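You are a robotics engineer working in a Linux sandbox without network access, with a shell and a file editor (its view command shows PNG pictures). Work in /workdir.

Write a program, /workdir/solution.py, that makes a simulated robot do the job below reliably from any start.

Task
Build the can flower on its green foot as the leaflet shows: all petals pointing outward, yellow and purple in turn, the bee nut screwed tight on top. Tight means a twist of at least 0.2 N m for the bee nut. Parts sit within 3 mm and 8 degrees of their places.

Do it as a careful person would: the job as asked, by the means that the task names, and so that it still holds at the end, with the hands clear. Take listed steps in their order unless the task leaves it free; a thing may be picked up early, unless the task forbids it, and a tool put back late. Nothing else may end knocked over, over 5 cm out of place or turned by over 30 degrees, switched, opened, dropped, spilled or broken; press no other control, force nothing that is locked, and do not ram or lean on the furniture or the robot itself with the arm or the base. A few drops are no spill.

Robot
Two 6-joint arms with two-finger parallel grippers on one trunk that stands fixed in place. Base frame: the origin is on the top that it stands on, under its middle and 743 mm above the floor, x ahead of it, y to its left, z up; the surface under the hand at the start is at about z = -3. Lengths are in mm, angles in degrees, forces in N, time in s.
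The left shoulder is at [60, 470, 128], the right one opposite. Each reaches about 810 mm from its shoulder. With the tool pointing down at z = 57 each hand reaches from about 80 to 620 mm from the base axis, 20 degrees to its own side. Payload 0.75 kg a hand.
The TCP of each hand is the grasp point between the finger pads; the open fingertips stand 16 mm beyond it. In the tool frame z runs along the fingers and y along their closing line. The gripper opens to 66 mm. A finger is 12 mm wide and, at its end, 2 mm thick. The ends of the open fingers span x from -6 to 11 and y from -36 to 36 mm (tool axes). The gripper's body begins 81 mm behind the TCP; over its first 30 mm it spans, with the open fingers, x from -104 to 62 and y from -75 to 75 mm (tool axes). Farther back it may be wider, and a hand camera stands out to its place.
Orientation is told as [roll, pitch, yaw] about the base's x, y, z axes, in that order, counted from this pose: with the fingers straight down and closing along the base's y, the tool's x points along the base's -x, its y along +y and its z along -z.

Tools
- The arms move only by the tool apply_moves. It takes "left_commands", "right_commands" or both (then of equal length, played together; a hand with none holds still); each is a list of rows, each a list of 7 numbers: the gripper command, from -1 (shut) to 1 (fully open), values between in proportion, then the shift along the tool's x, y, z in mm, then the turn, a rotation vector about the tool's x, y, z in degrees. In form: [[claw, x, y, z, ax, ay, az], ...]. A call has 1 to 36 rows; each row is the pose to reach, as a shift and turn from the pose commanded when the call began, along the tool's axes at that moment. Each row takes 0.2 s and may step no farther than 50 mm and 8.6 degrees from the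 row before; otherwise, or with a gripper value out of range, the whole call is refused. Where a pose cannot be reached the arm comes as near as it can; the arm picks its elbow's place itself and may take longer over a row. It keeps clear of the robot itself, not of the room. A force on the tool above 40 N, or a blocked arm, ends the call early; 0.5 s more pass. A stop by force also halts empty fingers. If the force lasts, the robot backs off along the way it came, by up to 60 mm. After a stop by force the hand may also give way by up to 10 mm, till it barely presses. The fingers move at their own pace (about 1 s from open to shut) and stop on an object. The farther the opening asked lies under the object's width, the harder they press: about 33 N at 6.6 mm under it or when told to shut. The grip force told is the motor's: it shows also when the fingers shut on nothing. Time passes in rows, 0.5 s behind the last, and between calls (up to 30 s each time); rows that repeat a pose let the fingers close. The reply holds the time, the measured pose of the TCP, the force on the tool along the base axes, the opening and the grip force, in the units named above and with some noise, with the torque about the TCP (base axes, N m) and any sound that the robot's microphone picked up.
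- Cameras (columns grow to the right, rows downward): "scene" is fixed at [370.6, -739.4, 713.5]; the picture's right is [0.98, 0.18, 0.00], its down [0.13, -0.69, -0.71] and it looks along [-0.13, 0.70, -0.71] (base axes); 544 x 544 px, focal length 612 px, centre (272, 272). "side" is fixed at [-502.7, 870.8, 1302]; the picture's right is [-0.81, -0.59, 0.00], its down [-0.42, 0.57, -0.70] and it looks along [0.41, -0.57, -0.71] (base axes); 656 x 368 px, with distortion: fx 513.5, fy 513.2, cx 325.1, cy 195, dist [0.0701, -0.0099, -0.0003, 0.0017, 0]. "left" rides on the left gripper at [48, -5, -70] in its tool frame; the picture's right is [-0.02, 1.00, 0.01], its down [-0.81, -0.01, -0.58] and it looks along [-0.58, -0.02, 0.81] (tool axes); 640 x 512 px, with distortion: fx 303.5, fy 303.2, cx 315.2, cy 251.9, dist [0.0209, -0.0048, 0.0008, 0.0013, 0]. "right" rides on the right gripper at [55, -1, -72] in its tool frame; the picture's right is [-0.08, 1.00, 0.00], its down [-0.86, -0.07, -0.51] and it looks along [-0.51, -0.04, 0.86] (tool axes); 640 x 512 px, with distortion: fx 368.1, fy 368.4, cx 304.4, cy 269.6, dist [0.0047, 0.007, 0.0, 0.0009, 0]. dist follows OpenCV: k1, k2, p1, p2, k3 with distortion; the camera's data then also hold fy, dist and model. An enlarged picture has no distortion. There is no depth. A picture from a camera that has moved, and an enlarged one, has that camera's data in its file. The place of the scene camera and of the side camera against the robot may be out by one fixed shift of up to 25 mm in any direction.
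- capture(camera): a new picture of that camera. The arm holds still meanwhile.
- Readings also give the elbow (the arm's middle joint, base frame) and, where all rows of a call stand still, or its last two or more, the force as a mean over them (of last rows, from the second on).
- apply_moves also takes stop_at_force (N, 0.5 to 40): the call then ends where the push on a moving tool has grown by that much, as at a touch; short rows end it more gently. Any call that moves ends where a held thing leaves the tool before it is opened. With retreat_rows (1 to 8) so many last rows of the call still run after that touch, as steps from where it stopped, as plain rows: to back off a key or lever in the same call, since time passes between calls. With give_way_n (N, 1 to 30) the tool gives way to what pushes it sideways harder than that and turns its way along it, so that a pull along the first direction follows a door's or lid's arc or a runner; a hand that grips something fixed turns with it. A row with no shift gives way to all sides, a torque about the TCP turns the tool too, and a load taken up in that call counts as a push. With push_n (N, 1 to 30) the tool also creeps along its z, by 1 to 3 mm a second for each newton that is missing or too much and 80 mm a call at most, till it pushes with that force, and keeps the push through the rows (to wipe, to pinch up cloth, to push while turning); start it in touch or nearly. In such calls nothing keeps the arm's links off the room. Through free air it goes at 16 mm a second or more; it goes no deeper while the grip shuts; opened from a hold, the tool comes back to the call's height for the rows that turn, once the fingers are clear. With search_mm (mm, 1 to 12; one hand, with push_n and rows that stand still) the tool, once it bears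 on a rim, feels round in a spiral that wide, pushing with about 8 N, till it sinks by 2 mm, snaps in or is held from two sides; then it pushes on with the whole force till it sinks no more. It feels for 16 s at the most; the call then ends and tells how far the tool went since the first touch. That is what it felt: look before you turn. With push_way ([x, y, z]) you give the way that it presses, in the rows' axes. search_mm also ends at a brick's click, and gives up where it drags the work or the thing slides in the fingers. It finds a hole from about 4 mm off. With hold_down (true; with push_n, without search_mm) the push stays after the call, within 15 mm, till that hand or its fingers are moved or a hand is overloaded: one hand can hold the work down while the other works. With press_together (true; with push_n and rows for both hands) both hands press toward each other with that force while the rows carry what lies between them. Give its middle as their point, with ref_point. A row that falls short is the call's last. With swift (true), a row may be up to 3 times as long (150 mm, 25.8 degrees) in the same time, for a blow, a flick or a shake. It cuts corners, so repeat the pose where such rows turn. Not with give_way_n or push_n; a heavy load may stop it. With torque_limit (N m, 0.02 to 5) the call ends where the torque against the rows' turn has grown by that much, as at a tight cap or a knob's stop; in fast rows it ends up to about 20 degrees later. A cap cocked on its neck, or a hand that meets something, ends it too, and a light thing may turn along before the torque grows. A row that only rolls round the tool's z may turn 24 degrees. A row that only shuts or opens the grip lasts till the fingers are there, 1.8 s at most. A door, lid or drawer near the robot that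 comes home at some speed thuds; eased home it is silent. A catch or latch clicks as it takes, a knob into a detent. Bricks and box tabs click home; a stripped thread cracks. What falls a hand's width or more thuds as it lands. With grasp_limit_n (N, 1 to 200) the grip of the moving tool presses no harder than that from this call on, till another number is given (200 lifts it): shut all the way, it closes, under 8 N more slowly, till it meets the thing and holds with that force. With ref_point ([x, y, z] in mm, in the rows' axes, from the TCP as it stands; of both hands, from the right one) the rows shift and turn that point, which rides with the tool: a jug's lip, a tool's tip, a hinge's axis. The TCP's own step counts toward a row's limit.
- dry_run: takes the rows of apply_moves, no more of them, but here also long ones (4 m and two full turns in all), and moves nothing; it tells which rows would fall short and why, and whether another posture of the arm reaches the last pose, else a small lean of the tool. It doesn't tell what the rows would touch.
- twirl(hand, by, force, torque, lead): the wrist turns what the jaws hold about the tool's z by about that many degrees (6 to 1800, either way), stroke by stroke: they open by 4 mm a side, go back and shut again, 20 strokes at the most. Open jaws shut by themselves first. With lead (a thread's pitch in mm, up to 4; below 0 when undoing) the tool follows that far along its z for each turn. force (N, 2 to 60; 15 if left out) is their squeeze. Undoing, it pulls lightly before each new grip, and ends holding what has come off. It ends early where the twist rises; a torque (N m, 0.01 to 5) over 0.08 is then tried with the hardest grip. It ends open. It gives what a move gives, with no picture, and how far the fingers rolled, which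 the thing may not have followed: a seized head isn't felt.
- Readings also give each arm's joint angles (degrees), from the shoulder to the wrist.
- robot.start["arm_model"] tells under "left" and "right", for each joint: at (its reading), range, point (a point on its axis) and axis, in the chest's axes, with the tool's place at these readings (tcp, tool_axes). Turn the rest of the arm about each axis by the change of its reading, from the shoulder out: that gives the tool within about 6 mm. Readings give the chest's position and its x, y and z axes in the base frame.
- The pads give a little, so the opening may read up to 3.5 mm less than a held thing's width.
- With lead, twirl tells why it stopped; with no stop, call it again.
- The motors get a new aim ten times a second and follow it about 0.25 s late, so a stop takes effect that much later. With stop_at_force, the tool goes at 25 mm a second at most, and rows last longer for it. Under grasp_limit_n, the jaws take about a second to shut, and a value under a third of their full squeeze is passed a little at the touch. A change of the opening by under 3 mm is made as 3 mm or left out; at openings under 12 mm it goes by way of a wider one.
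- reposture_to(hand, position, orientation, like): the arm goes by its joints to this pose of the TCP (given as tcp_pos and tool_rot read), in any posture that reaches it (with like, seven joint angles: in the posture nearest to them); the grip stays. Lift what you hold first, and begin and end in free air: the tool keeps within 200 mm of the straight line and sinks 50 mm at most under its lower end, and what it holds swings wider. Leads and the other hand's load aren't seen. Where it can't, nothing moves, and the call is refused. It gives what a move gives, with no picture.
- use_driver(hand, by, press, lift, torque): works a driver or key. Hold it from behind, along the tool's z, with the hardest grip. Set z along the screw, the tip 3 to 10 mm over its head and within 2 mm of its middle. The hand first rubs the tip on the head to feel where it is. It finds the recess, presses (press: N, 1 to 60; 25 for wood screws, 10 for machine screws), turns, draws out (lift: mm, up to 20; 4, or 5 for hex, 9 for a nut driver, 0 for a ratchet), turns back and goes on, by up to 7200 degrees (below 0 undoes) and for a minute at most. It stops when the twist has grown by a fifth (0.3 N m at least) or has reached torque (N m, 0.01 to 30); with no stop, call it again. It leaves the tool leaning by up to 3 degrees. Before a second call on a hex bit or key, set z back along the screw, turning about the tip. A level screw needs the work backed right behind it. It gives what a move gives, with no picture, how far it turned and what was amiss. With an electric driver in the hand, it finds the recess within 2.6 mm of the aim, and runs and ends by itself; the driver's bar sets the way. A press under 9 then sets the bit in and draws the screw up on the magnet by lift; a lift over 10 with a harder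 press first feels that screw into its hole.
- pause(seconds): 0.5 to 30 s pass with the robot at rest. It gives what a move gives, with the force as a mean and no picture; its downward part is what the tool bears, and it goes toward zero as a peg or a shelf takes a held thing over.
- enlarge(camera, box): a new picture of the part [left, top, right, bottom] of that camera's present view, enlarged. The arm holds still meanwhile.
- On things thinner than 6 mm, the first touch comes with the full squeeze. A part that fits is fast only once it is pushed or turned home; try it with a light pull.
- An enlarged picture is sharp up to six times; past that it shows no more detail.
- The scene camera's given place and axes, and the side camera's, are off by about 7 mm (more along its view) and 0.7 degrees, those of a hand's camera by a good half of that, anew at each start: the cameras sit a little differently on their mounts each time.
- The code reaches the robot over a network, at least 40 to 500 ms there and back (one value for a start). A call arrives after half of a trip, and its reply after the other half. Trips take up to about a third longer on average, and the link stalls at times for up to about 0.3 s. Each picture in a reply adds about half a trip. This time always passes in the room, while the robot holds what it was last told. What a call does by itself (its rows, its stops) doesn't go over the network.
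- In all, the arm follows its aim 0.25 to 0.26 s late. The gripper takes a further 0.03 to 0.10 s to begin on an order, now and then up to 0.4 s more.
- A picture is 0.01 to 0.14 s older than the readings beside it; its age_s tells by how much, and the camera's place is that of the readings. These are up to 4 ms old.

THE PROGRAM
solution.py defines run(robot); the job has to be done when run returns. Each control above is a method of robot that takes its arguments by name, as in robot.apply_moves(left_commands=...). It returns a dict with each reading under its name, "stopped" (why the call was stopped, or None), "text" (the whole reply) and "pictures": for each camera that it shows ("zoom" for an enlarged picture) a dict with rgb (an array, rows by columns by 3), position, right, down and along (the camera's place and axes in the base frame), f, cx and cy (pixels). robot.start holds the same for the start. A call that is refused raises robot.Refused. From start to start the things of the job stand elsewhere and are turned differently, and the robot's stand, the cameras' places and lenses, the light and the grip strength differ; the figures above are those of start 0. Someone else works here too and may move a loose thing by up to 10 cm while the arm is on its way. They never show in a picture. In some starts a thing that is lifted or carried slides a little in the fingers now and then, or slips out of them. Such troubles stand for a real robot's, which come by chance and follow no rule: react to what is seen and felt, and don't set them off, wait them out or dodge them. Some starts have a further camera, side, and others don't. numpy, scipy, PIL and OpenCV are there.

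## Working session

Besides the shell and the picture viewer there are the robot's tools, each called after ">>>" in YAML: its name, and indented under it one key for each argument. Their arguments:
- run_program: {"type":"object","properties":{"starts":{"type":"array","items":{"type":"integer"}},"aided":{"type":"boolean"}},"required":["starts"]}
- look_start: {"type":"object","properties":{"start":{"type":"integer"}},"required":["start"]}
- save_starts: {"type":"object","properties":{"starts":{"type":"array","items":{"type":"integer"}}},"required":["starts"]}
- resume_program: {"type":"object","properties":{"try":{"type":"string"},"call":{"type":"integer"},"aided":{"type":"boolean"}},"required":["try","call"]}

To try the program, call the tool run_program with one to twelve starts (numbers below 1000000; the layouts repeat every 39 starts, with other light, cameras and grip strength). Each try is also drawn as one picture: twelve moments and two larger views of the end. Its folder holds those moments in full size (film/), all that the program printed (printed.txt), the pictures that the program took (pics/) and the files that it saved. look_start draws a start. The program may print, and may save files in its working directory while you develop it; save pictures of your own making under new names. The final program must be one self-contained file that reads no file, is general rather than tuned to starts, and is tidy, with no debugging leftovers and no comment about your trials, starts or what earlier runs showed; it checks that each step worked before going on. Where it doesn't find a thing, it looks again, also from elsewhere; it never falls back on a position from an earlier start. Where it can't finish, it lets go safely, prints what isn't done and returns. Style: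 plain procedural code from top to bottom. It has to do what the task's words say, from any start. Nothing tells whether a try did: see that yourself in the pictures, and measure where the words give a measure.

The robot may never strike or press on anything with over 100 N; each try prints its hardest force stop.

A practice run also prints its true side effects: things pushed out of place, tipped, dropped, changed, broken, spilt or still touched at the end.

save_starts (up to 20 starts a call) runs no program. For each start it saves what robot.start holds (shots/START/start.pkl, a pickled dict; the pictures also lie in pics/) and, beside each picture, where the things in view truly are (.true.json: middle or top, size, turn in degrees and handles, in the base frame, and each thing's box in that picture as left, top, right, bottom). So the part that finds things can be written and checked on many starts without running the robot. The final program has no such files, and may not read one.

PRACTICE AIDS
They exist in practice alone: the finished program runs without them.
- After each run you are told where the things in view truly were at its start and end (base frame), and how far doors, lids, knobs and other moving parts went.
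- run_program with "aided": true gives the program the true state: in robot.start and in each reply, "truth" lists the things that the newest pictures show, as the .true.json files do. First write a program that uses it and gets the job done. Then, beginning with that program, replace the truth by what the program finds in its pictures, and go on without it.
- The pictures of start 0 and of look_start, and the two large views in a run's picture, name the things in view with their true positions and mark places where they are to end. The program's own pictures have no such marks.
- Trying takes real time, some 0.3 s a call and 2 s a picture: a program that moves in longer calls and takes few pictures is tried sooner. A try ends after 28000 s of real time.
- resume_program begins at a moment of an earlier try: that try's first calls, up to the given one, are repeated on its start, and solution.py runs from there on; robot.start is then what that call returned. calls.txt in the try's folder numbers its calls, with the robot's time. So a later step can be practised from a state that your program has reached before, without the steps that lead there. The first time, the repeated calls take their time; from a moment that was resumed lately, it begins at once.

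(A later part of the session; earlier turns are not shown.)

```bash
cd /workdir && cat src/55_map.py src/60_survey.py src/65_looking.py
```

```text
# ---------------------------------------------------------------- a map of what else stands on the table

CELL = 5.0
GRID = np.stack(np.meshgrid(np.arange(-30, 760, CELL), np.arange(-640, 820, CELL), indexing="ij"), -1)
LEVELS = (0, 7, 13, 20, 28, 38, 50, 65)
RACK_HEIGHT, CLUTTER_HEIGHT, BOARD_HEIGHT, BOARD_SLOPE = 13, 80.0, 285.0, 1.9


def rack_mask(picture):
    """The pixels of the low wooden racks."""
    mask = np.zeros(picture["rgb"].shape[:2], np.uint8)
    for patch in patches(colour_mask(picture, "wood"), 400):
        outline = outline_of(patch)
        width, length = sorted(cv2.minAreaRect(np.float32(on_level(picture, outline, RACK_HEIGHT)[:, :2]))[1])
        if width < 45 and length > 2.2 * width + 10:
            cv2.fillConvexPoly(mask, outline.astype(np.int32), 1)
    return grown(mask, 6)


def on_grid(picture, mask, level):
    """Which cells of the map, at this height, a mask of the picture covers."""
    points = np.dstack([GRID, np.full(GRID.shape[:2], WORLD["table"] + level)])
    spots = pixels(picture, moved(inv(camera_of(picture)), points))
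    cells = inside(picture, spots)
    cells[cells] = values_at(mask, spots[cells])
    return cells


def map_table(pictures):
    """Maps how high things may stand: no higher than where a wide picture looks through to the table."""
    heights = np.full(GRID.shape[:2], CLUTTER_HEIGHT)
    views, hidden = np.zeros((2, *heights.shape))
    for picture in pictures:
        bare, racks = grown(table_mask(picture), 2), rack_mask(picture)
        parts, fingers = grown(parts_mask(picture, WORLD["parts"]), 9), grown(finger_mask(picture), 8)
        views += on_grid(picture, ~parts & ~fingers, 0)
        hidden += on_grid(picture, ~parts & ~fingers & ~bare, 0)
        for level in LEVELS:
            clear = on_grid(picture, (bare | parts | racks & (level >= RACK_HEIGHT)) & ~fingers, level)
            heights[clear & (heights > level)] = level
    solid = grown(~grown(hidden <= 0.7 * views, 1), 1)
    heights[solid] = np.maximum(heights[solid], RACK_HEIGHT)
    off_plate = np.min([norm(GRID, axis=2) - 50] + [np.abs(GRID - ARMS[hand]["shoulder"][:2]).max(2) - 105
                                                    for hand in HANDS], axis=0)
    heights[(off_plate < 0) | (off_plate < 28) & (heights > RACK_HEIGHT)] = RACK_HEIGHT
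    boards = grown(~grown(~grown(hidden > 0.45 * views, 2), 9), 7) & (GRID[..., 0] > 430)
    for board in patches(boards, 1):
        if GRID[board][:, 0].max() > 660:
            front = cv2.erode(np.where(board, GRID[..., 0], 1e3).min(0, keepdims=True), np.ones((1, 11)))
            heights[board] = np.minimum(BOARD_SLOPE * (GRID[..., 0] - front) + 20, BOARD_HEIGHT)[board]
    WORLD.update(heights=heights, fixed=np.vstack([robot_cloud(), height_cloud(heights)]))


def height_cloud(heights):
    """Points on the tops and the walls of what is mapped."""
    rims = cv2.erode(heights, np.ones((3, 3)))
    clouds = [np.c_[GRID[heights > 0], heights[heights > 0]]]
    for level in np.arange(5, BOARD_HEIGHT, 7):
        walls = (rims < level) & (level < heights)
        clouds.append(np.c_[GRID[walls], np.full(walls.sum(), level)])
    return np.vstack(clouds) + UP * WORLD["table"]


# ---------------------------------------------------------------- looking over the table, and calibrating

SURVEY = np.array([[75, -40, 130, -5, 35, -160], [65, 10, 65, -30, 80, -150], [60, -15, 95, -25, 110, -85],
                   [45, 30, 35, 25, 105, 130], [30, -10, 105, 10, 40, 120], [-25, -40, 120, 35, 115, 45],
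                   [20, -5, 90, -40, 95, -65], [15, -40, 120, -30, 65, -155]], float)
PATCH_AREAS = {"foot": (2500, 11000), "bead": (130, 650), "leaves": (200, 2300), "large disc": (2200, 7500),
               "small disc": (1600, 5500), "large petal": (35, 2600), "small petal": (35, 1800),
               "dome": (250, 1000), "bee": (50, 1000)}


def same_part(a, b, reach):
    if (a["kind"], a["colour"]) != (b["kind"], b["colour"]) or norm(middle_of(a) - middle_of(b)) > reach:
        return False
    return norm(six_of(inv(a["pose"]) @ twisted_like(b["kind"], b["pose"], a["pose"]))[3:]) < 22


def twisted_like(kind, pose, model):
    """Of the poses that look the same as this one, the one that is turned most like the model."""
    relative, period = pose[:3, :3].T @ model[:3, :3], SHAPES[kind]["period"]
    twist = np.degrees(np.arctan2(relative[1, 0] - relative[0, 1], relative[0, 0] + relative[1, 1]))
    return pose @ turn("z", twist - wrap(twist, period) if period else twist)


def leeway(hand):
    """How far off, in mm, this hand's camera may still place a thing."""
    views = {sighting["joints"].round().tobytes() for sighting in WORLD["sightings"] if sighting["hand"] == hand}
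    return (50, 40, 22, 12)[min(len(views), 3)]


def refind(picture, part):
    """Looks for a known part at or near its place."""
    kind, colour, rest = part["kind"], part["colour"], shift(z=-WORLD["table"]) @ part["pose"]
    twists = (0,) if not SHAPES[kind]["period"] else (0, -5, 5)
    poses = likely_poses(picture, kind, colour_mask(picture, colour), middle_of(part),
                         [turn("z", twist) @ rest for twist in twists], 1)
    sighting = best_fit(picture, kind, colour, poses + [part["pose"]], part)
    return sighting if sighting and same_part(part, sighting, max(15, leeway(picture["hand"]))) else None


def recognise(picture, kind, colour, patch, thorough, part=None, level=0.0):
    """The sighting of a part that makes this patch and lies at this height over the table, if there is one."""
    place = on_level(picture, outline_of(patch), level + 10).mean(0)
    rests = shift(z=level) @ ways_to_lie(kind, thorough)
    poses = likely_poses(picture, kind, patch, place, rests, 8 if thorough else 4)
    doubt, least = leeway(picture["hand"]), 0.4 if WORLD["surveyed"] else 0.55
    sighting = best_fit(picture, kind, colour, poses, part, slack=(doubt * 0.7, 10.0))
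    return sighting if sighting and sighting["shown"] > least and abs(lowest_point(sighting) - level - 5) < doubt else None


def lowest_point(part):
    return moved(part["pose"], SHAPES[part["kind"]]["hull"])[:, 2].min() - WORLD["table"]


def parts_in(picture, outline, thorough=False):
    """Sightings of the parts within an outline on the table."""
    region, place = covered(picture, [outline]), outline.mean(0)
    per_mm = picture["focal"] / moved(inv(camera_of(picture)), place)[2]
    known = parts_that_are("loose", "built")
    found = [refind(picture, part) for part in known
             if part["state"] == "loose" and norm((middle_of(part) - place)[:2]) < spread(outline) + 10]
    found = [sighting for sighting in found if sighting]
    for kind, colour in wanted() if WORLD["surveyed"] else KIT:
        free = ~grown(parts_mask(picture, found + known * WORLD["surveyed"]), 5)
        if kind == "spacer":
            places = patches(region & free, 250 * per_mm ** 2)[:1] if not found else []
        else:
            least, most = np.array(PATCH_AREAS[kind]) * per_mm ** 2
            places = [patch for patch in patches(~grown(~grown(colour_mask(picture, colour), 3), 3) & free, least)
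                      if patch.sum() < most and region[patch].mean() > 0.4][:2]
        for patch in places:
            sighting = recognise(picture, kind, colour, patch, False)
            sighting = sighting or thorough and recognise(picture, kind, colour, patch, True)
            if sighting and all(norm(middle_of(sighting) - middle_of(earlier)) > 8 for earlier in found):
                found.append(sighting)
    return found


def wanted():
    """The kinds and colours of which parts are still missing."""
    have = [(part["kind"], part["colour"]) for part in WORLD["parts"] if part["state"] != "lost"]
    return [sort for sort, count in KIT.items() if have.count(sort) < count]


def sighted_pose(sighting, scale=None):
    local = sighting["local"]
    return camera_of(sighting) @ frame(local[:3, :3], local[:3, 3] * (scale or WORLD["scale"]) / sighting["scale"])


def group_sightings():
    """Makes a part of each group of sightings that agree."""
    WORLD["parts"] = []
    for sighting in sorted(WORLD["sightings"], key=lambda sighting: -sighting["score"]):
        sighting["pose"] = sighted_pose(sighting)
        near = [part for part in WORLD["parts"] if same_part(
            part, sighting, 8 + max(leeway(sighting["hand"]), leeway(part["sightings"][0]["hand"])))]
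        if near:
            min(near, key=lambda part: norm(middle_of(part) - middle_of(sighting)))["sightings"].append(sighting)
        else:
            WORLD["parts"].append(new_part(sighting))


def new_part(sighting):
    return dict(kind=sighting["kind"], colour=sighting["colour"], pose=sighting["pose"], state="loose",
                sightings=[sighting], failed=[], setbacks=0, removals=0, slot=None, effort=0.0, rise=0.0, twist=0.0, checked=0)


def resting_errors(kind, pose, table):
    """How far a part that stands upright is from standing level on the table, in units of what is usual."""
    rest = SHAPES[kind]["rests"]["on its tab" if kind == "small petal" else "upright"]
    if angle_between(pose[2, :3], rest[2, :3]) > 12:
        return np.zeros(3)
    usual = [1.0, 1.5, 0.5] if "petal" in kind else [0.1, 0.1, 0.2]
    return np.r_[np.degrees(pose[2, :2] - rest[2, :2]), pose[2, 3] - rest[2, 3] - table] / usual


def sighting_weights(sighting):
    local, radius = sighting["local"], SHAPES[sighting["kind"]]["radius"]
    ray = local[:3, 3] @ local[:3, :3] * (0.001 + 0.06 / radius)
    floor = np.diag([0.2, 0.2, 0.2, 0.2, 0.2, 0.15 if SHAPES[sighting["kind"]]["period"] else 1000]) ** 2
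    floor[:3, :3] += np.outer(ray, ray)
    return np.linalg.cholesky(inv(sighting["doubt"] + floor)).T


def fingertip_shape():
    """The edges round the tips of the open fingers, in the tool frame."""
    edges = []
    for side in (-1, 1):
        rim = FINGERTIP + [0, side * FULL_GAP / 2, 0] + np.array(
            [[-7.5, 0.56 * side, -8], [-5.1, 0, 0], [5.1, 0, 0], [8.05, 0.56 * side, -8]])
        edges += [edge_samples(np.linspace(a, b, 12)[2:-2], unit(b - a), UP, -UP, True) for a, b in zip(rim, rim[1:])]
    return dict(edges=np.vstack(edges), planes=[], middle=FINGERTIP, radius=35.0)


def sight_fingers(picture):
    """Finds how a camera sits on its hand from where it sees the open fingertips."""
    arm = ARMS[picture["hand"]]
    for depth in (-8, 0, 8):
        sighting = dict(pose=camera_of(picture) @ shift(z=depth) @ inv(arm["told_mount"]))
        for reach in (9, 1):
            sighting = fit_pose(picture, "fingertips", sighting["pose"], reach=reach, slack=(6.0, 0.01))
        if sighting["score"] > max(arm["finger_score"], 0.7):
            arm.update(finger_score=sighting["score"], sighted_mount=inv(sighting["local"]))


def apply_calibration(values):
    for hand, (offsets, slip) in zip(HANDS, values[:24].reshape(2, 2, 6)):
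        ARMS[hand].update(offsets=offsets, mount=nudge(slip) @ ARMS[hand]["sighted_mount"])
    WORLD["table"] = values[24]


def calibration_errors(values, changes):
    """For each part, how far its sightings are from its pose, and its pose from resting on the table."""
    apply_calibration(values)
    errors = []
    for part, change in zip(WORLD["parts"], changes):
        pose = part["pose"] @ nudge(change)
        rows = [np.r_[resting_errors(part["kind"], pose, values[24]), 0, 0, 0]]
        for sighting in part["sightings"]:
            seen = sighted_pose(sighting, values[25] / 100)
            rows.append(sighting["weights"] @ six_of(inv(seen) @ twisted_like(part["kind"], pose, seen)))
        errors += rows
    return np.array(errors)


def calibrate(rounds=2):
    """Solves for the joints' offsets, the cameras' mounts, the table's height, the parts' size and their poses."""
    usual = np.r_[np.zeros(24), -4, 96.5]
    slips = [0.15 if ARMS[hand]["finger_score"] else 4.0 for hand in HANDS]
    spreads = np.r_[np.ravel([[2, 1, 1, 4, 2, 4, slip, slip, slip, 0.4, 0.4, 0.4] for slip in slips]), 6, 3]
    values = WORLD.get("calibration", usual)
    group_sightings()
    parts = WORLD["parts"]
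    owners = np.repeat(range(len(parts)), [1 + len(part["sightings"]) for part in parts])
    still = np.zeros((len(parts), 6))
    for tolerance in np.geomspace(40, 3, rounds) if parts else ():
        errors = calibration_errors(values, still)
        slopes = np.zeros((len(errors), 6, 26 + still.size))
        for i, step in enumerate(np.eye(26) / 100):
            slopes[:, :, i] = (calibration_errors(values + step, still) - errors) * 100
        for i, step in enumerate(np.eye(6) / 100):
            slopes[range(len(errors)), :, 26 + 6 * owners + i] = (calibration_errors(values, still + step) - errors) * 100
        stiffness = np.r_[spreads, np.full(still.size, 100)] ** -2.0
        step = np.zeros(len(stiffness))
        for width in np.geomspace(5 * tolerance, 3, 4):
            weights = 1 / np.hypot(1, norm(errors + slopes @ step, axis=1) / width)
            rows, rest = (slopes * weights[:, None, None]).reshape(-1, len(step)), (errors * weights[:, None]).ravel()
            step = np.linalg.solve(rows.T @ rows + np.diag(stiffness),
                                   stiffness * np.r_[usual - values, still.ravel()] - rows.T @ rest)
        values = values + step[:26]
        for part, change in zip(parts, step[26:].reshape(-1, 6)):
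            part["pose"] = part["pose"] @ nudge(change)
    WORLD["calibration"] = values
    apply_calibration(values)
    build_shapes(values[25] / 100)


def known_at(outline):
    """The known part that fills this outline, if there is one."""
    for part in parts_that_are("loose", "built"):
        if cKDTree(part_cloud(part)[:, :2]).query(outline[:, :2])[0].max() < (6 if WORLD["surveyed"] else 22):
            return part
    return None


def look_round(hand, thorough=False):
    """Takes a wide picture and a close one of each thing in it that is new or helps to calibrate."""
    wide = take_picture(hand)
    learn_cast(wide)
    outlines = []
    for outline in spots_in(wide):
        if all(norm(outline.mean(0) - earlier.mean(0)) > 0.75 * spread(earlier) for earlier in outlines):
            outlines.append(outline)
    eye = camera_of(wide)[:3, 3]
    outlines = [(outline, known_at(outline)) for outline in outlines if norm(outline.mean(0) - eye) < 560]
    new = [outline for outline, part in outlines if not part
           and (thorough or sum(norm(outline.mean(0) - place) < 15 for place in WORLD["blanks"]) < 2)]
    known = sorted(((outline, part) for outline, part in outlines if part and not WORLD["surveyed"]),
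                   key=lambda pair: 12 * len(pair[1]["sightings"]) - min(SHAPES[pair[1]["kind"]]["radius"], 45))
    sightings = []
    for outline in new + [outline for outline, _ in known[:5]]:
        found = parts_in(zoom_on(hand, outline, 14 if spread(outline) > 14 else 45), outline, thorough)
        sightings += [sighting for sighting in found if not any(same_part(sighting, seen, 8) for seen in sightings)]
        if not found:
            WORLD["blanks"].append(outline.mean(0))
    return wide, sightings


def survey_from(hand, joints, views):
    travel(hand, joints)
    wide, sightings = look_round(hand)
    views.append(wide)
    sight_fingers(wide)
    WORLD["sightings"] += [dict(sighting, weights=sighting_weights(sighting)) for sighting in sightings]
    if sightings:
        calibrate()


def survey():
    """Looks over the table with both hands, finds the parts and calibrates the arms on them."""
    views = []
    for hand, joints in itertools.product(HANDS, SURVEY):
        attempt(survey_from, hand, joints, views)
    calibrate(rounds=3)
    ranked = sorted(WORLD["parts"], key=lambda part: -sum(sighting["score"] ** 2 for sighting in part["sightings"]))
    ranked = [part for part in ranked if -6 < lowest_point(part) < 25]
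    WORLD["parts"] = [part for sort, count in KIT.items()
                      for part in [part for part in ranked if sort == (part["kind"], part["colour"])][:count]]
    WORLD["surveyed"] = True
    map_table(views)


def begin(robot):
    set_up_arms(robot)
    WORLD.update(table=-4.0, parts=[], sightings=[], blanks=[], fixed=robot_cloud(), surveyed=False)
    build_shapes(0.965)
    SHAPES["fingertips"] = fingertip_shape()
    for hand in HANDS:
        start = read_joints(hand)
        drawn_in = np.r_[start[0], PARKED[1:]]
        follow(hand, swing_path(hand, start, drawn_in) + swing_path(hand, drawn_in, PARKED), swift=True)


# ---------------------------------------------------------------- looking at known parts, and for missing ones

LOOKING_GAP = 44.0


def best_views(hand, poses, costs, points, part=None):
    """Joint readings for up to three of the tool poses that are free, cheap and show the points well."""
    poses, mount, lens = np.array(poses), ARMS[hand]["mount"], ARMS[hand]["lens"]
    joints = joints_for(hand, poses)
    free = np.flatnonzero(joint_room(joints) > 2)
    if len(free):
        free = free[clearances(hand, poses[free], obstacles()) > 9]
    own, others = hand_screens(hand, coming_gap(hand)), part_screens(points.mean(0), part)
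    ranked, views = [], []
    for i in sorted(free, key=lambda i: costs[i]):
        if len(ranked) > 24 and costs[i] > sorted(ranked)[8][0]:
            break
        camera = poses[i] @ mount
        shown = points[inside(lens, pixels(lens, moved(inv(camera), points)), 14)]
        shown = shown[unscreened(moved(inv(poses[i]), shown), mount[:3, 3], own, 2.0)]
        share = unscreened(shown, camera[:3, 3], others).sum() / len(points)
        ranked.append((costs[i] + 1 - share + 2 * max(0.3 - share, 0), i))
    for _, i in sorted(ranked):
        if all(norm(poses[i, :3, 3] - poses[taken, :3, 3]) > 45 for taken in views):
            views.append(i)
    return list(joints[views[:3]])


def close_views(hand, near, part, points=None):
    """Views of a part from close by, with the tool turned nearly as it is in a given pose."""
    if points is None:
        skin = SHAPES[part["kind"]]["skin"]
        points = moved(part["pose"], skin[::1 + len(skin) // 50, :3])
    steps = np.array(list(itertools.product(range(-75, 26, 25), range(-210, 211, 35), (25, 45, 75, 110), (0, 18))))
    poses = [near @ turn("y", -tilt) @ shift(x, y, -back) for x, y, back, tilt in steps]
    views = best_views(hand, poses, norm(steps * [1.2, 1.2, 1, 3], axis=1) / 420, points, part)
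    if not views:
        raise Setback(f"the {part['kind']} cannot be seen from there")
    return views


def overviews(hand, place):
    """Two views of the table round a place, from different sides."""
    place = np.r_[place[:2], WORLD["table"]]
    points = place + np.vstack([circle(radius, 0, 12) for radius in (25, 70, 115)])
    away = bearing(place - ARMS[hand]["shoulder"])
    steps = np.array(list(itertools.product((12, 30, 48), range(0, 360, 45), (240, 310), (0, -33, 33))))
    views = []
    for side in (-50, 50):
        poses = [shift(*place) @ turn("z", away + side) @ turn("y", 180 - tilt) @ turn("z", roll) @ shift(z=-distance)
                 @ turn("y", aside) @ turn("x", -10) @ inv(ARMS[hand]["mount"]) for tilt, roll, distance, aside in steps]
        views += best_views(hand, poses, (steps[:, 0] + np.abs(steps[:, 3])) / 150, points)[:1]
    return views


def take_in(sighting):
    """Books a sighting: of a known part, or of one that is missing."""
    for part in parts_that_are("loose"):
        if same_part(part, sighting, 12):
            part["pose"] = levelled(part["kind"], sighting["pose"])
            return
    if (sighting["kind"], sighting["colour"]) in wanted():
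        lost = [part for part in parts_that_are("lost", kind=sighting["kind"]) if part["colour"] == sighting["colour"]]
        if not lost:
            WORLD["parts"].append(new_part(sighting))
        (lost or WORLD["parts"])[-1].update(state="loose", pose=levelled(sighting["kind"], sighting["pose"]))


def levelled(kind, pose):
    """A round part that is seen nearly upright stands upright."""
    return aligned(pose, UP) if "petal" not in kind and pose[2, 2] > 0.995 else pose


def stray_patches(picture, colour, least):
    """The patches of a colour that no known part accounts for."""
    known = parts_mask(picture, [part for part in parts_that_are("loose", "built") if part["colour"] == colour])
    return patches(~grown(~grown(colour_mask(picture, colour), 2), 2) & ~grown(known, picture["focal"] / 80), least)


def look_on_flower(hand, wide, kind, colour):
    """The best sighting, if any, of a part that has fallen onto the flower or under it."""
    ledges = [0.0] + [part["pose"][2, 3] - WORLD["table"] + 6 for part in parts_that_are("built")
                      if part["kind"] in ("foot", "leaves", *PETAL_OF)]
    sightings = []
    for outline in map(outline_of, stray_patches(wide, colour, 60)[:3]):
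        levels = [level for level in ledges if norm((on_level(wide, outline, level).mean(0) - rod_top())[:2]) < 125]
        if levels:
            close = zoom_on(hand, on_level(wide, outline, levels[0]), 30)
            for patch, level, thorough in itertools.product(stray_patches(close, colour, 150)[:1], levels, (False, True)):
                sightings.append(recognise(close, kind, colour, patch, thorough, level=level))
    return sorted(filter(None, sightings), key=lambda sighting: sighting["score"])[-1:]


def search(kind):
    """Looks for the missing parts of a kind: where they were last seen, then all over the table."""
    looks = []
    for part in parts_that_are("lost", kind=kind):
        place = middle_of(part)
        hands = sorted(HANDS, key=lambda hand: norm(tool_pose(hand)[:3, 3] - place))
        looks += [(hand, joints) for hand in hands for joints in overviews(hand, place)]
    for change in ([0, -4, 0, 0, 0, 0], [12, -4, 0, 0, 0, 40], [-12, -4, 0, 0, 0, -40]):
        looks += [(hand, np.clip(joints + change, LOWEST, HIGHEST)) for hand, joints in itertools.product(HANDS, SURVEY)]
    for number, (hand, joints) in enumerate(looks):
        if all(sort[0] != kind for sort in wanted()):
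            break
        if clearances(hand, [pose_at(hand, joints)], obstacles())[0] > 9:
            travel(hand, joints)
            if ARMS[hand]["gap"] < FULL_GAP:
                set_gap(hand, FULL_GAP)
            wide, sightings = look_round(hand, thorough=number > 0)
            for sighting in sightings:
                take_in(sighting)
            for sort in wanted() if parts_that_are("built") else ():
                for sighting in look_on_flower(hand, wide, *sort) if sort[0] == kind else ():
                    take_in(sighting)
    return all(sort[0] != kind for sort in wanted())


def swing_of_petals(picture, disc):
    """By how much the petals of a disc have swung round the rod, as their colours tell it."""
    swings, load, back = np.arange(-60, 60), ARMS[picture["hand"]]["load"], inv(camera_of(picture))
    held = [dict(load, pose=pose_at(picture["hand"], picture["joints"]) @ inv(load["grasp"]))] if load else []
    free, match = ~parts_mask(picture, held) & ~finger_mask(picture), -np.abs(swings) / 200
    for petal in parts_that_are("built", kind=PETAL_OF[disc["kind"]]):
        shape, paint = SHAPES[petal["kind"]], (colour_mask(picture, petal["colour"]) - 0.6) * free
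        points = moved(inv(disc["pose"]) @ slot_pose(disc, petal["slot"]), shape["skin"][shape["painted"], :3])
        for i, swing in enumerate(swings):
            spots = pixels(picture, moved(back @ disc["pose"] @ turn("z", swing), points))
            match[i] += np.mean(values_at(paint, spots) * inside(picture, spots))
    return swings[match.argmax()]


def turn_to_slots(picture, disc):
    """Finds how a disc on the rod is turned: roughly by its petals, finely by its empty slots."""
    kind = disc["kind"]
    disc["pose"] = disc["pose"] @ turn("z", swing_of_petals(picture, disc))
    follow_anchor(disc)
    screens, local = screens_in(picture, middle_of(disc), disc), inv(camera_of(picture)) @ disc["pose"]
    edges = seen_edges(picture, kind, disc["pose"], screens)[0]
    slots = edges[edges[:, 8] + edges[:, 11] > 1.99]
    if len(slots) > 8:
        twists = np.linspace(-1, 1, 81) * (10 if parts_that_are("built", kind=PETAL_OF[kind]) else 30)
        strengths = np.array([contrasts(picture, *drawn_edges(picture, local @ turn("z", twist), slots), 1.5)[1].max(1)
                              for twist in twists])
        twist = twists[(strengths / (strengths + 4)).sum(1).argmax()]
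        disc["pose"] = fit_pose(picture, kind, disc["pose"] @ turn("z", twist), screens, 0.5, (1.0, 2.0))["pose"]


def look_at(hand, part, margin=9.0):
    """Measures a part anew from where the hand is. A loose one may have shifted a little or fallen over."""
    kind, colour = part["kind"], part["colour"]
    picture = zoom_on(hand, moved(part["pose"], SHAPES[kind]["hull"]), margin)
    sighting = best_fit(picture, kind, colour, [part["pose"]], part, reach=3.0, slack=(3.0, 3.0))
    if not sighting or sighting["score"] < 0.72:
        rivals = [sighting, refind(picture, part)]
        if part["state"] == "loose":
            free = ~parts_mask(picture, [near for near in parts_that_are("loose", "built") if near is not part])
            paint = patches(colour_mask(picture, colour) & free & grown(parts_mask(picture, [part]), 90), 200)
            rivals += [recognise(picture, kind, colour, patch, False, part) for patch in paint[:1]]
        sighting = max(filter(None, rivals), key=lambda rival: rival["score"], default=None)
    if not sighting or sighting["shown"] < (0.12 if kind in PETAL_OF else 0.2):
        return False
    part["pose"] = twisted_like(kind, sighting["pose"], part["pose"])
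    if kind == "foot":
        eye = camera_of(picture)[:3, 3]
        top = eye + (rod_top() - eye) * (WORLD["table"] - eye[2]) / (part["pose"][2, 3] - eye[2])
        part["pose"] = frame(aligned(part["pose"], UP)[:3, :3], top - UP * SHAPES["foot"]["height"])
    elif part["state"] == "built" and kind in PETAL_OF:
        turn_to_slots(picture, part)
    else:
        part["pose"] = levelled(kind, part["pose"])
    return True


def look_past_fingers(hand, disc):
    """Corrects a disc's pose by as much of it as shows from right over it."""
    picture = zoom_on(hand, moved(disc["pose"], SHAPES[disc["kind"]]["hull"]), 4.0)
    sighting = fit_pose(picture, disc["kind"], disc["pose"], screens_in(picture, middle_of(disc), disc), 1.5, (0.8, 0.3))
    if sighting["score"] > 0.7:
        disc["pose"] = sighting["pose"]


def go_and_look(hand, near, part, points=None):
    for joints in close_views(hand, near, part, points):
        travel(hand, joints)
        if look_at(hand, part):
            return True
    return False


def look_in_hand(hand):
    """Measures how the part lies between the fingers."""
    part, tool = ARMS[hand]["load"], tool_pose(hand)
    kind, pose = part["kind"], tool @ inv(part["grasp"])
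    picture = zoom_on(hand, moved(pose, SHAPES[kind]["hull"]), 6.0)
    sighting = best_fit(picture, kind, part["colour"], [pose], part, reach=2.5, slack=(2.0, 4.0))
    if not sighting or sighting["score"] < 0.75:
        tip = tool @ shift(*FINGERTIP)
        poses = [tip @ turn(axis, angle) @ inv(tip) @ pose
                 for axis, angles in (("y", (0, -7, 7, -14, 14, -22, 22, -32, 32)), ("x", (-8, 8)), ("z", (-8, 8)))
                 for angle in angles]
        rivals = [sighting, best_fit(picture, kind, part["colour"], poses, part, reach=5.0, slack=(4.0, 8.0))]
        sighting = max(filter(None, rivals), key=lambda rival: rival["score"], default=None)
    if sighting:
        part["grasp"] = inv(twisted_like(kind, sighting["pose"], pose)) @ pose_at(hand, picture["joints"])
    return bool(sighting)
```

```bash
cd /workdir && cat src/70_planning.py src/80_handling.py
```

```text
# ---------------------------------------------------------------- choosing grasps, and places to take a new grasp

# For each kind: the width at which it is gripped, and the height of the fingertips on it.
GRIPS = {"bead": (18, 14), "leaves": (15.9, 4.5), "large disc": (20, 14.5), "spacer": (20, 5.5), "dome": (28, 3.6),
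         "small disc": (20, 14.5), "bee": (26, 4.5), "large petal": (11.8, 3.5), "small petal": (11.8, 3.5),
         "foot": (5.8, 62)}
# Leans of the tool from a part's axis, each with how far the fingertips' lower corner stays short of that axis.
LEANS = ((0, 5.1), (8, 4.6), (16, 3.8), (25, 3.0), (35, 2.2), (45, 1.5), (42, 3.3), (54, 1.9), (65, 0.4), (78, -1.7))
PLAY = 8.0
REGRASP_COST = 7.0


def grip_width(kind):
    return GRIPS[kind][0] * WORLD["scale"]


def grasp_of(azimuth, lean, short):
    """The tool's pose in a part's frame, with the fingertips' lower corners beside its origin."""
    side = -1 if lean < 0 else 1
    corner = FINGERTIP - [side * finger_section(0)[0], 0, 0]
    return turn("z", azimuth) @ shift(side * short) @ turn("y", 180 + lean) @ shift(*-corner)


def knob_height(kind, grasp):
    """How low the fingertips can take a petal's knob and still be clear of its blade and of the disc."""
    rim = [[x * half, side * (gap / 2 + setback), -back] for back in (0, 3, 7, 12, 20) for side in (-1, 1)
           for half, setback, thickness in [finger_section(back)] for x in np.linspace(-1, 1, 7)
           for gap in (grip_width(kind), grip_width(kind) + PLAY + 2 * thickness)]
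    x, y, z = moved(grasp, FINGERTIP + rim).T
    return max(3.3, (1.8 + 0.25 * x - z)[(x > 0) & (np.abs(y) < 2.5 + 0.5 * x)].max(initial=0))


def grasps_for(kind):
    """The grasps of a kind of part, and how awkward each is."""
    grasps, scale = [], WORLD["scale"]
    for azimuth, (lean, short) in itertools.product(range(0, 360, 15), [*LEANS, *np.multiply(LEANS[1:], [-1, 1])]):
        grasp, cost = grasp_of(azimuth, lean, short), (lean / 32) ** 2
        if "petal" in kind:
            height = knob_height(kind, grasp)
            contact = height + max(short, 0) * np.tan(np.radians(abs(lean)))
            if contact < 8.2 * scale:
                grasps.append((shift(z=height) @ grasp, cost + 0.35 * (contact - 3.3) ** 2 + 3 * np.sin(np.radians(azimuth)) ** 4))
            if azimuth % 180 == 90 and abs(lean) < 60:
                grasps.append((turn("x", 180) @ shift(z=1.6) @ grasp_of(azimuth, lean, min(short, 90 / max(abs(lean), 1) - 1)), 2.0))
        elif (40 if kind == "foot" else 0) <= abs(lean) < 60 and (kind != "leaves" or abs(wrap(azimuth, 180)) <= 30):
            grasps.append((shift(z=GRIPS[kind][1] * scale) @ grasp, cost))
            if kind in ("dome", "leaves") and abs(lean) > 30:
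                grasps.append((shift(z=7) @ turn("x", 180) @ grasp, 2.0))
    return np.array([grasp for grasp, _ in grasps]), np.array([cost for _, cost in grasps])


def tool_ways(place, grasps):
    """The tool poses that are passed on the way to and from a place, for each grasp."""
    tools = place["pose"] @ grasps
    ways = [shift(z=rise) @ tools for rise in place["rises"]]
    return ways + [ways[0] @ shift(z=-25)]


def reach_costs(place, grasps):
    """For each hand and grasp, how hard it is to reach a place; endless where it cannot be done."""
    costs = np.full((len(HANDS), len(grasps)), np.inf)
    steep = np.flatnonzero((place["pose"] @ grasps)[:, 2, 2] < (-0.995 if place.get("upright") else -0.15))
    for row, hand in zip(costs, HANDS if len(steep) else ()):
        joints = np.array([joints_for(hand, tools) for tools in tool_ways(place, grasps[steep])])
        room = np.where(np.ptp(joints, axis=0).max(1) < 70, joint_room(joints).min(0), 0)
        row[steep] = np.where(room > 3, place["cost"] + np.maximum(16 - room, 0) / 8, np.inf)
    return costs


def add_crowding(costs, place, grasps, gap, tree, least=0.6):
    """Raises the costs of the grasps at a place by how close to things they bring the arm."""
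    for row, hand in zip(costs, HANDS):
        room = np.where(np.isfinite(row), 2.0, 0.0)
        for tools in tool_ways(place, grasps):
            if (room > least).any():
                room[room > least] = np.minimum(room[room > least], ease(hand, tools[room > least], gap, tree))
        row += np.where(room > least, 4 * np.maximum(1.6 - room, 0) ** 2, np.inf)


def free_spots(part, tree):
    """Some roomy spots on the table, apart from each other and not far from the part and the foot."""
    cells = GRID[::4, ::4].reshape(-1, 2)
    cells = cells[(cells[:, 0] > 90) & (cells[:, 0] < 480) & (np.abs(cells[:, 1]) < 600)]
    room = cKDTree(tree.data[:, :2], balanced_tree=False).query(cells)[0] - SHAPES[part["kind"]]["radius"]
    detour = norm(cells - part["pose"][:2, 3], axis=1) + norm(cells - foot()["pose"][:2, 3], axis=1)
    spots = []
    for i in np.argsort(detour / 25 - np.minimum(room, 35)):
        if room[i] > 8 and len(spots) < 7 and all(norm(cells[i] - spot) > 100 for spot in spots):
            spots.append(cells[i])
    return spots


def table_places(part, tree):
    """The poses in which a part may be put down for a new grasp. An upright small petal easily falls over."""
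    shape = SHAPES[part["kind"]]
    rests = [rest for name, rest in shape["rests"].items()
             if name != "on its tab" and rest[2, 2] > part["pose"][2, 2] - 0.6]
    places = []
    for spot, rest, yaw in itertools.product(free_spots(part, tree), rests, range(0, 360, 30)):
        pose = turn("z", yaw) @ rest
        pose = shift(*spot - moved(pose, shape["middle"])[:2], WORLD["table"]) @ pose
        places.append(dict(pose=pose, rises=(0.0, 20.0), cost=4.0 * (part["kind"] == "small petal" and rest[2, 2] > 0.5)))
        if part["pose"][2, 2] < -0.5 and abs(rest[2, 2]) < 0.5:
            places.append(dict(pose=pose, rises=(6.5, 20.0), cost=1.0))
    return places


def cheapest_chain(start, goals, stops, own):
    """The cheapest way from the start to a goal, by way of three stops at most.

    Gives its cost, the first grasp, and the places after the start, the goals being numbered before the stops.
    """
    values, choices = [goals.min(0)], [goals.argmin(0)]
    onward = []
    for _ in range(3 if len(stops) else 0):
        leaving = stops + own + values[-1]
        arriving = stops + leaving.min(1, keepdims=True) + REGRASP_COST
        onward.append(leaving.argmin(1))
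        values.append(arriving.min(0))
        choices.append(arriving.argmin(0))
    totals = start + np.array(values)
    level, first = np.unravel_index(totals.argmin(), totals.shape)
    chain, grasp = [], first
    for step in range(level, 0, -1):
        chain.append(len(goals) + choices[step][grasp])
        grasp = onward[step - 1][choices[step][grasp]]
    return totals.min(), first, chain + [choices[0][grasp]]


def start_costs(part, grasps, own, added=()):
    """For each hand and grasp, how hard it is to have the part so now. The last grasp is the present one."""
    if part["state"] == "held":
        costs = np.full((len(HANDS), len(grasps)), np.inf)
        costs[[ARMS[hand]["load"] is part for hand in HANDS], -1] = 0
        return costs
    place = dict(pose=part["pose"], rises=(max(0.3 - lowest_point(part), 0), 16.0), cost=0.0)
    costs = reach_costs(place, grasps) + own
    add_crowding(costs, place, grasps, grip_width(part["kind"]) + PLAY, obstacles(part, added))
    return costs + failure_costs(part, place, grasps)


def failure_costs(part, place, grasps):
    """Makes tool poses dearer that are like those with which something went wrong."""
    costs, tools = np.zeros((len(HANDS), len(grasps))), place["pose"] @ grasps
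    for hand, failed in part["failed"]:
        alike = np.einsum("kij,ij->k", tools[:, :3, :3], failed[:3, :3]) > 2.75
        costs[HANDS.index(hand)] += 2.5 * alike * (norm(tools[:, :3, 3] - failed[:3, 3], axis=1) < 16)
    return costs


def plan(part, goals, regrasp=True):
    """The next move toward one of the goals: its cost, hand, grasp and place; None if there is no way."""
    grasps, own = grasps_for(part["kind"])
    grasps, own = np.concatenate([grasps, [part.get("grasp", grasps[0])]]), np.r_[own, np.inf]
    tree, gap = obstacles(part), grip_width(part["kind"]) + PLAY
    start = start_costs(part, grasps, own).ravel()
    places, costs, checked, total = [], [], set(), np.inf
    for more in (lambda: goals, lambda: table_places(part, tree))[:1 + regrasp]:
        if total > start.min() + REGRASP_COST + 1 or not places:
            places += more()
            costs += [reach_costs(place, grasps) + failure_costs(part, place, grasps) for place in places[len(costs):]]
        while goals:
            table = np.reshape(costs, (len(costs), -1))
            total, first, chain = cheapest_chain(start, table[:len(goals)], table[len(goals):], np.tile(own, 2))
            if total == np.inf or checked.issuperset(chain):
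                break
            for i in set(chain) - checked:
                add_crowding(costs[i], places[i], grasps, gap, tree, 0.1 if part["state"] == "held" else 0.6)
                checked.add(i)
    if total == np.inf:
        return None
    return dict(cost=total, hand=HANDS[first // len(grasps)], grasp=grasps[first % len(grasps)],
                place=places[chain[0]], steps=len(chain))


# ---------------------------------------------------------------- the flower, as it stands and as it is to be

SEAT_HEIGHT, PLATE_HEIGHT = 18.4, 10.0
SLOT_RADIUS = {"large disc": 34.0, "small disc": 28.0}
LONGEST_SLIDE = 36.0


def foot():
    return parts_that_are("built", kind="foot")[0]


def disc_for(petal):
    return next(part for part in parts_that_are("built") if PETAL_OF.get(part["kind"]) == petal["kind"])


def stacked():
    """The parts on the rod, from the lowest up."""
    return sorted((part for part in parts_that_are("built") if part["kind"] in STACK), key=lambda part: part["level"])


def anchor():
    """The part by which the flower is best located: its highest disc, or its foot."""
    return ([foot()] + [part for part in stacked() if part["kind"] in PETAL_OF])[-1]


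def rod_top():
    return moved(foot()["pose"], UP * SHAPES["foot"]["height"])


def seat_height(level):
    return SEAT_HEIGHT * WORLD["scale"] + sum(SHAPES[kind]["height"] for kind in STACK[:level])


def rod_goals(level):
    """The poses in which a part may sit on the rod: petals over the leaves, small petals between the large."""
    kind, seat = STACK[level], foot()["pose"][:3, 3] + UP * seat_height(level)
    guide, offset = {"large disc": ("leaves", 0), "small disc": ("large disc", 30)}.get(kind, ("none", 0))
    yaws = np.arange(0, 360, 15)
    for part in parts_that_are("built", kind=guide):
        yaws = bearing(part["pose"][:3, 0]) + offset + np.arange(0, 360, 60)
    top = rod_top()[2] - seat[2]
    rises = np.linspace(np.clip(top - 90, 0, LONGEST_SLIDE) + 10 * (kind == "leaves"), top + 8, 3)
    return [dict(pose=shift(*seat) @ turn("z", yaw), rises=rises, cost=0.0, level=level, upright=kind == "bee")
            for yaw in yaws]


def slot_pose(disc, number):
    return disc["pose"] @ turn("z", 60 * number) @ shift(*WORLD["scale"] * np.r_[SLOT_RADIUS[disc["kind"]], 0, PLATE_HEIGHT])


def slot_goals(petal):
    """The empty slots that may take a petal, its own being the cheapest. The large petals' colours take turns."""
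    planted = parts_that_are("built", kind=petal["kind"])
    numbers = set(range(6)) - {earlier["slot"] for earlier in planted}
    for earlier in planted if petal["kind"] == "large petal" else ():
        numbers = {number for number in numbers if (number - earlier["slot"]) % 2 == (petal["colour"] != earlier["colour"])}
    return [dict(pose=slot_pose(disc_for(petal), number), rises=(1.0, 18.0), cost=2.5 * (number != petal["slot"]), slot=number)
            for number in sorted(numbers)]


def share_out_slots(petals):
    """Gives each of these loose petals an empty slot, so that all are easy to plant, and notes how hard that is."""
    kind, tree, ends = petals[0]["kind"], obstacles(), {}
    grasps, own = grasps_for(kind)
    table = np.full((len(petals), 6), 1000.0)
    for row, petal in zip(table, petals):
        start = np.minimum(start_costs(petal, grasps, own), 100)
        for goal in slot_goals(petal):
            if goal["slot"] not in ends:
                ends[goal["slot"]] = reach_costs(dict(goal, cost=0.0), grasps)
                add_crowding(ends[goal["slot"]], goal, grasps, grip_width(kind) + PLAY, tree)
            row[goal["slot"]] = min((start + ends[goal["slot"]]).min() - start.min(), 2 * REGRASP_COST)
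    for i, number in zip(*linear_sum_assignment(table)):
        petals[i].update(slot=number, effort=table[i, number])


def flower_to_come(level):
    """Points on all that may stand out from the rod once it is filled up to this level."""
    clouds = []
    for below, kind in enumerate(STACK[:level]):
        pose = shift(*foot()["pose"][:3, 3] + UP * seat_height(below))
        clouds += [part_cloud(dict(kind=kind, pose=pose @ turn("z", yaw))) for yaw in range(0, 180 if kind == "leaves" else 1, 20)]
        if kind in PETAL_OF:
            clouds += [part_cloud(dict(kind=PETAL_OF[kind], pose=slot_pose(dict(kind=kind, pose=pose), number / 3)))
                       for number in range(18)]
    return clouds


# ---------------------------------------------------------------- taking parts, and putting them in their places

def lose(part):
    part["state"] = "lost"
    raise Setback(f"the {part['kind']} is not where it was")


def reach_for(hand, goal, depth):
    """Brings the open fingers down round a part, which stands in between them by this depth."""
    above = poised(hand, goal, FINGERTIP, 4.0)
    travel(hand, joints_for(hand, above @ shift(z=-depth - 18)), rest=0)
    for back, across in ((depth, 1.5), (0, 0.8)):
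        glide(hand, above @ shift(z=-back), step=6)
        settle(hand, above @ shift(z=-back), FINGERTIP, across)
    for _ in range(4):
        if abs(dip(hand, goal, FINGERTIP)) < 0.8:
            break


def take_hold(hand, part, grasp):
    ARMS[hand]["gap"] = grip_width(part["kind"]) + PLAY
    reach_for(hand, part["pose"] @ grasp, 22 if part["kind"] == "bee" else 9)
    part["grasp"] = inv(part["pose"]) @ tool_pose(hand)
    part["grasp"] = part["grasp"] @ shift(y=moved(inv(part["grasp"]), UP * moved(grasp, FINGERTIP))[1])
    set_gap(hand, 0)


def pick(hand, part, grasp):
    """Takes a loose part after a last look at it, lifts it, and sees how it is held."""
    kind, planned = part["kind"], dict(part)
    ARMS[hand]["gap"] = max(LOOKING_GAP, grip_width(kind) + 2 * PLAY)
    if not go_and_look(hand, part["pose"] @ grasp, part):
        lose(part)
    if not same_part(part, planned, 8):
        raise Setback(f"the {kind} has shifted")
    take_hold(hand, part, grasp)
    part["state"], ARMS[hand]["load"] = "held", part
    part.pop("seat", None)
    glide(hand, shift(z=20) @ tool_pose(hand), step=6)
    if finger_gap(hand) < 3 or not look_in_hand(hand):
        raise Setback(f"the {kind} is not held well")


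def let_go(hand, part, state):
    """Opens the fingers a little and draws them back from a part."""
    tool = tool_pose(hand)
    part.update(state=state, pose=tool @ inv(part.pop("grasp")))
    ARMS[hand]["load"] = None
    set_gap(hand, grip_width(part["kind"]) + PLAY)
    glide(hand, tool @ shift(z=-25), step=7, rest=0, free=False)
    return tool


def put_down(hand, part, place):
    """Sets a part on the table for a new grasp, and sees how it comes to lie."""
    goal = shift(z=place["rises"][0]) @ place["pose"] @ part["grasp"]
    travel(hand, joints_for(hand, shift(z=19) @ goal))
    look_in_hand(hand)
    goal = shift(z=place["rises"][0]) @ place["pose"] @ part["grasp"]
    above = poised(hand, goal, FINGERTIP, 6.0)
    glide(hand, above, step=6)
    settle(hand, above, FINGERTIP, 3.0)
    if dip(hand, goal, FINGERTIP, free=False) > 1:
        dip(hand, shift(z=-1.5) @ goal, FINGERTIP, free=False)
    let_go(hand, part, "loose")


def set_aside(hand, tree):
    """Lays what the hand holds on a free spot, if need be just as it hangs in the fingers."""
    part = ARMS[hand]["load"]
    places = table_places(part, tree)
    for spot, yaw in itertools.product(free_spots(part, tree), range(0, 360, 60)):
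        pose = turn("z", yaw) @ turn("y", 180) @ inv(part["grasp"])
        lowest = min(moved(pose, SHAPES[part["kind"]]["hull"])[:, 2].min(), -FINGERTIP[2] - 2)
        places.append(dict(pose=shift(*spot, WORLD["table"] - lowest) @ pose, rises=(1.0, 20.0), cost=20.0))
    move = plan(part, places, regrasp=False)
    if not move:
        raise Setback(f"there is no place for the {part['kind']}")
    put_down(hand, part, move["place"])


def follow_anchor(part):
    """Lets the rest of the flower follow the pose of its foot or of one of its discs."""
    rings = [foot()] + stacked()
    heights = [0.0] + [seat_height(ring["level"]) + ring["rise"] for ring in rings[1:]]
    base = part["pose"][:3, 3] - UP * heights[[ring is part for ring in rings].index(True)]
    for ring, height in zip(rings, heights):
        ring["pose"] = frame(ring["pose"][:3, :3], base + UP * height)
    for petal in parts_that_are("built"):
        if "petal" in petal["kind"]:
            petal["pose"] = slot_pose(disc_for(petal), petal["slot"])


def find_flower(hand):
    """Looks for the flower round the place where it stood."""
    part = anchor()
    kind, known = part["kind"], part["pose"]
    rest = shift(z=-WORLD["table"]) @ known
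    for joints in overviews(hand, known[:3, 3]):
        travel(hand, joints)
        wide = take_picture(hand)
        for patch in patches(~grown(~grown(colour_mask(wide, part["colour"]), 6), 6), 1000)[:3]:
            place = on_level(wide, outline_of(patch), rest[2, 3] + 10).mean(0)
            guess = likely_poses(wide, kind, patch, place, turned_rests(kind, [rest]), 1)[0]
            part["pose"] = guess = twisted_like(kind, guess, known)
            follow_anchor(part)
            found = look_at(hand, part)
            part["pose"] = part["pose"] if found else known
            follow_anchor(part)
            if found:
                return True
    return False


def look_at_flower(hand, near, part, points=None):
    """Measures by its foot or a disc where the flower stands now, and how that disc is turned."""
    before = part["pose"]
    if not go_and_look(hand, near, part, points):
        raise Setback("the flower has been moved" if find_flower(hand) else "the flower is not seen")
    follow_anchor(part)
    if norm(six_of(inv(before) @ part["pose"]) * [1, 1, 1, 0, 0, 0.6]) > 8:
        raise Setback("the flower has been moved")


def approach(hand, part, pose):
    """Carries a part to just over a pose, and sees there how it is held."""
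    for aside in (0, 20, -20):
        view = shift(z=16 + abs(aside)) @ pose @ part["grasp"] @ shift(y=aside)
        if not aside or joint_room(joints_for(hand, view)) > 0 and clearances(hand, [view], obstacles())[0] > 3:
            travel(hand, joints_for(hand, view), rest=1)
            before = part["grasp"]
            if look_in_hand(hand):
                break
    else:
        raise Setback(f"the {part['kind']} is not seen in the hand")
    if norm(six_of(inv(before) @ part["grasp"]) * [1, 1, 1, 0.4, 0.4, 0.4]) > 4:
        raise Setback(f"the {part['kind']} has slid in the fingers")


def hover(hand, part, pose, lead):
    """Poises the held part's leading point over where a pose puts it. After some misses it tries a little aside."""
    tries = len(part["failed"])
    pose = shift(*circle(1.0 * (tries > 2 and tries % 2), 0, 1, 60 * tries)[0]) @ pose
    point = moved(inv(part["grasp"]), lead)
    above = poised(hand, pose @ part["grasp"], point, 7.0)
    glide(hand, above, step=2.5)
    settle(hand, above, point, 0.5)
    return pose @ part["grasp"], point


def enter(hand, part, pose, lead):
    """Lowers the held part's leading point into the mouth where a pose puts it."""
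    mouth, point = hover(hand, part, pose, lead)
    if all(dip(hand, shift(z=-depth) @ mouth, point, free=False) > depth - 3 for depth in (4.5, 6.0)):
        glide(hand, shift(z=14) @ mouth, step=5)
        raise Setback(f"the {part['kind']} did not go in")


def thread(hand, part, place):
    """Slides a part down the rod, as far as the hand can follow it."""
    over_rod = shift(z=place["rises"][-1] - 10) @ place["pose"] @ part["grasp"]
    look_at_flower(hand, over_rod, anchor())
    seat = frame(place["pose"][:3, :3], foot()["pose"][:3, 3] + UP * seat_height(place["level"]))
    mouth = frame(seat[:3, :3], rod_top())
    approach(hand, part, mouth)
    enter(hand, part, mouth, np.zeros(3))
    tree, rise = obstacles(), 0.0
    while rise < place["rises"][0] and ease(hand, [shift(z=rise) @ seat @ part["grasp"]], finger_gap(hand) + PLAY, tree)[0] < 0.5:
        rise += 2
    glide(hand, shift(z=rise) @ seat @ part["grasp"], step=7, free=False)
    near = let_go(hand, part, "built")
    part.update(pose=seat, level=place["level"])
    confirm(hand, part, near)


def plant(hand, petal, place):
    """Pushes a petal's tab into a slot of its disc."""
    disc = disc_for(petal)
    rim = moved(disc["pose"], circle(SLOT_RADIUS[disc["kind"]] + 6, PLATE_HEIGHT + 1, 18))
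    look_at_flower(hand, place["pose"] @ petal["grasp"], disc, np.vstack([rim, moved(place["pose"], circle(6, 1, 10))]))
    tab = SHAPES[petal["kind"]]["hull"][:, 2].min()
    approach(hand, petal, shift(z=-tab) @ aligned(slot_pose(disc, place["slot"]), UP + disc["pose"][:3, 2]))
    look_past_fingers(hand, disc)
    seat = aligned(slot_pose(disc, place["slot"]), UP + disc["pose"][:3, 2])
    enter(hand, petal, shift(z=-tab) @ seat, UP * tab)
    glide(hand, shift(z=-0.7) @ seat @ petal["grasp"], step=3, free=False)
    look_in_hand(hand)
    goal, point = seat @ petal["grasp"], moved(inv(petal["grasp"]), UP * tab)
    miss = miss_of(hand, goal, point)
    if norm(miss[:2]) > 6 or miss[2] > 6:
        glide(hand, shift(z=18) @ tool_pose(hand), step=5)
        raise Setback(f"the {petal['kind']} has missed its slot")
    if miss[2] > 1:
        dip(hand, shift(z=-1.5) @ goal, point, free=False)
    near = let_go(hand, petal, "built")
    petal.update(pose=seat, slot=place["slot"])
    confirm(hand, petal, near)


def confirm(hand, part, near):
    """Looks whether a part sits in its place on the flower. If not, it is booked as loose or as lost."""
    seat, ARMS[hand]["gap"] = part["pose"], LOOKING_GAP
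    allowed = [4, 2, 7] if "petal" in part["kind"] else [8, 80, 15]
    for joints in close_views(hand, near, part):
        travel(hand, joints)
        if look_at(hand, part):
            error = six_of(inv(seat) @ part["pose"])
            if np.less([norm(error[:2]), abs(error[2]), norm(error[3:5])], allowed).all():
                part["checked"] = len(parts_that_are("built"))
                return
    part.update(state="lost" if part["pose"] is seat else "loose", seat=seat)
    look_at_flower(hand, over_flower(hand), anchor())
    raise Setback(f"the {part['kind']} is not seen in its place")


def nearer_hand():
    return min(HANDS, key=lambda hand: norm(rod_top() - ARMS[hand]["shoulder"]))


def over_flower(hand):
    """A tool pose from which the camera looks down on the flower."""
    return shift(*rod_top()) @ turn("z", bearing(rod_top() - ARMS[hand]["shoulder"])) @ turn("y", 160) @ turn("z", 150)


def inspect(petals):
    """Looks whether these petals, all of one disc, still sit in their slots."""
    hand = nearer_hand()
    ARMS[hand]["gap"] = FULL_GAP
    look_at_flower(hand, over_flower(hand), anchor(), np.vstack([part_cloud(petal)[::20] for petal in petals]))
    for petal in petals:
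        confirm(hand, petal, over_flower(hand))
```

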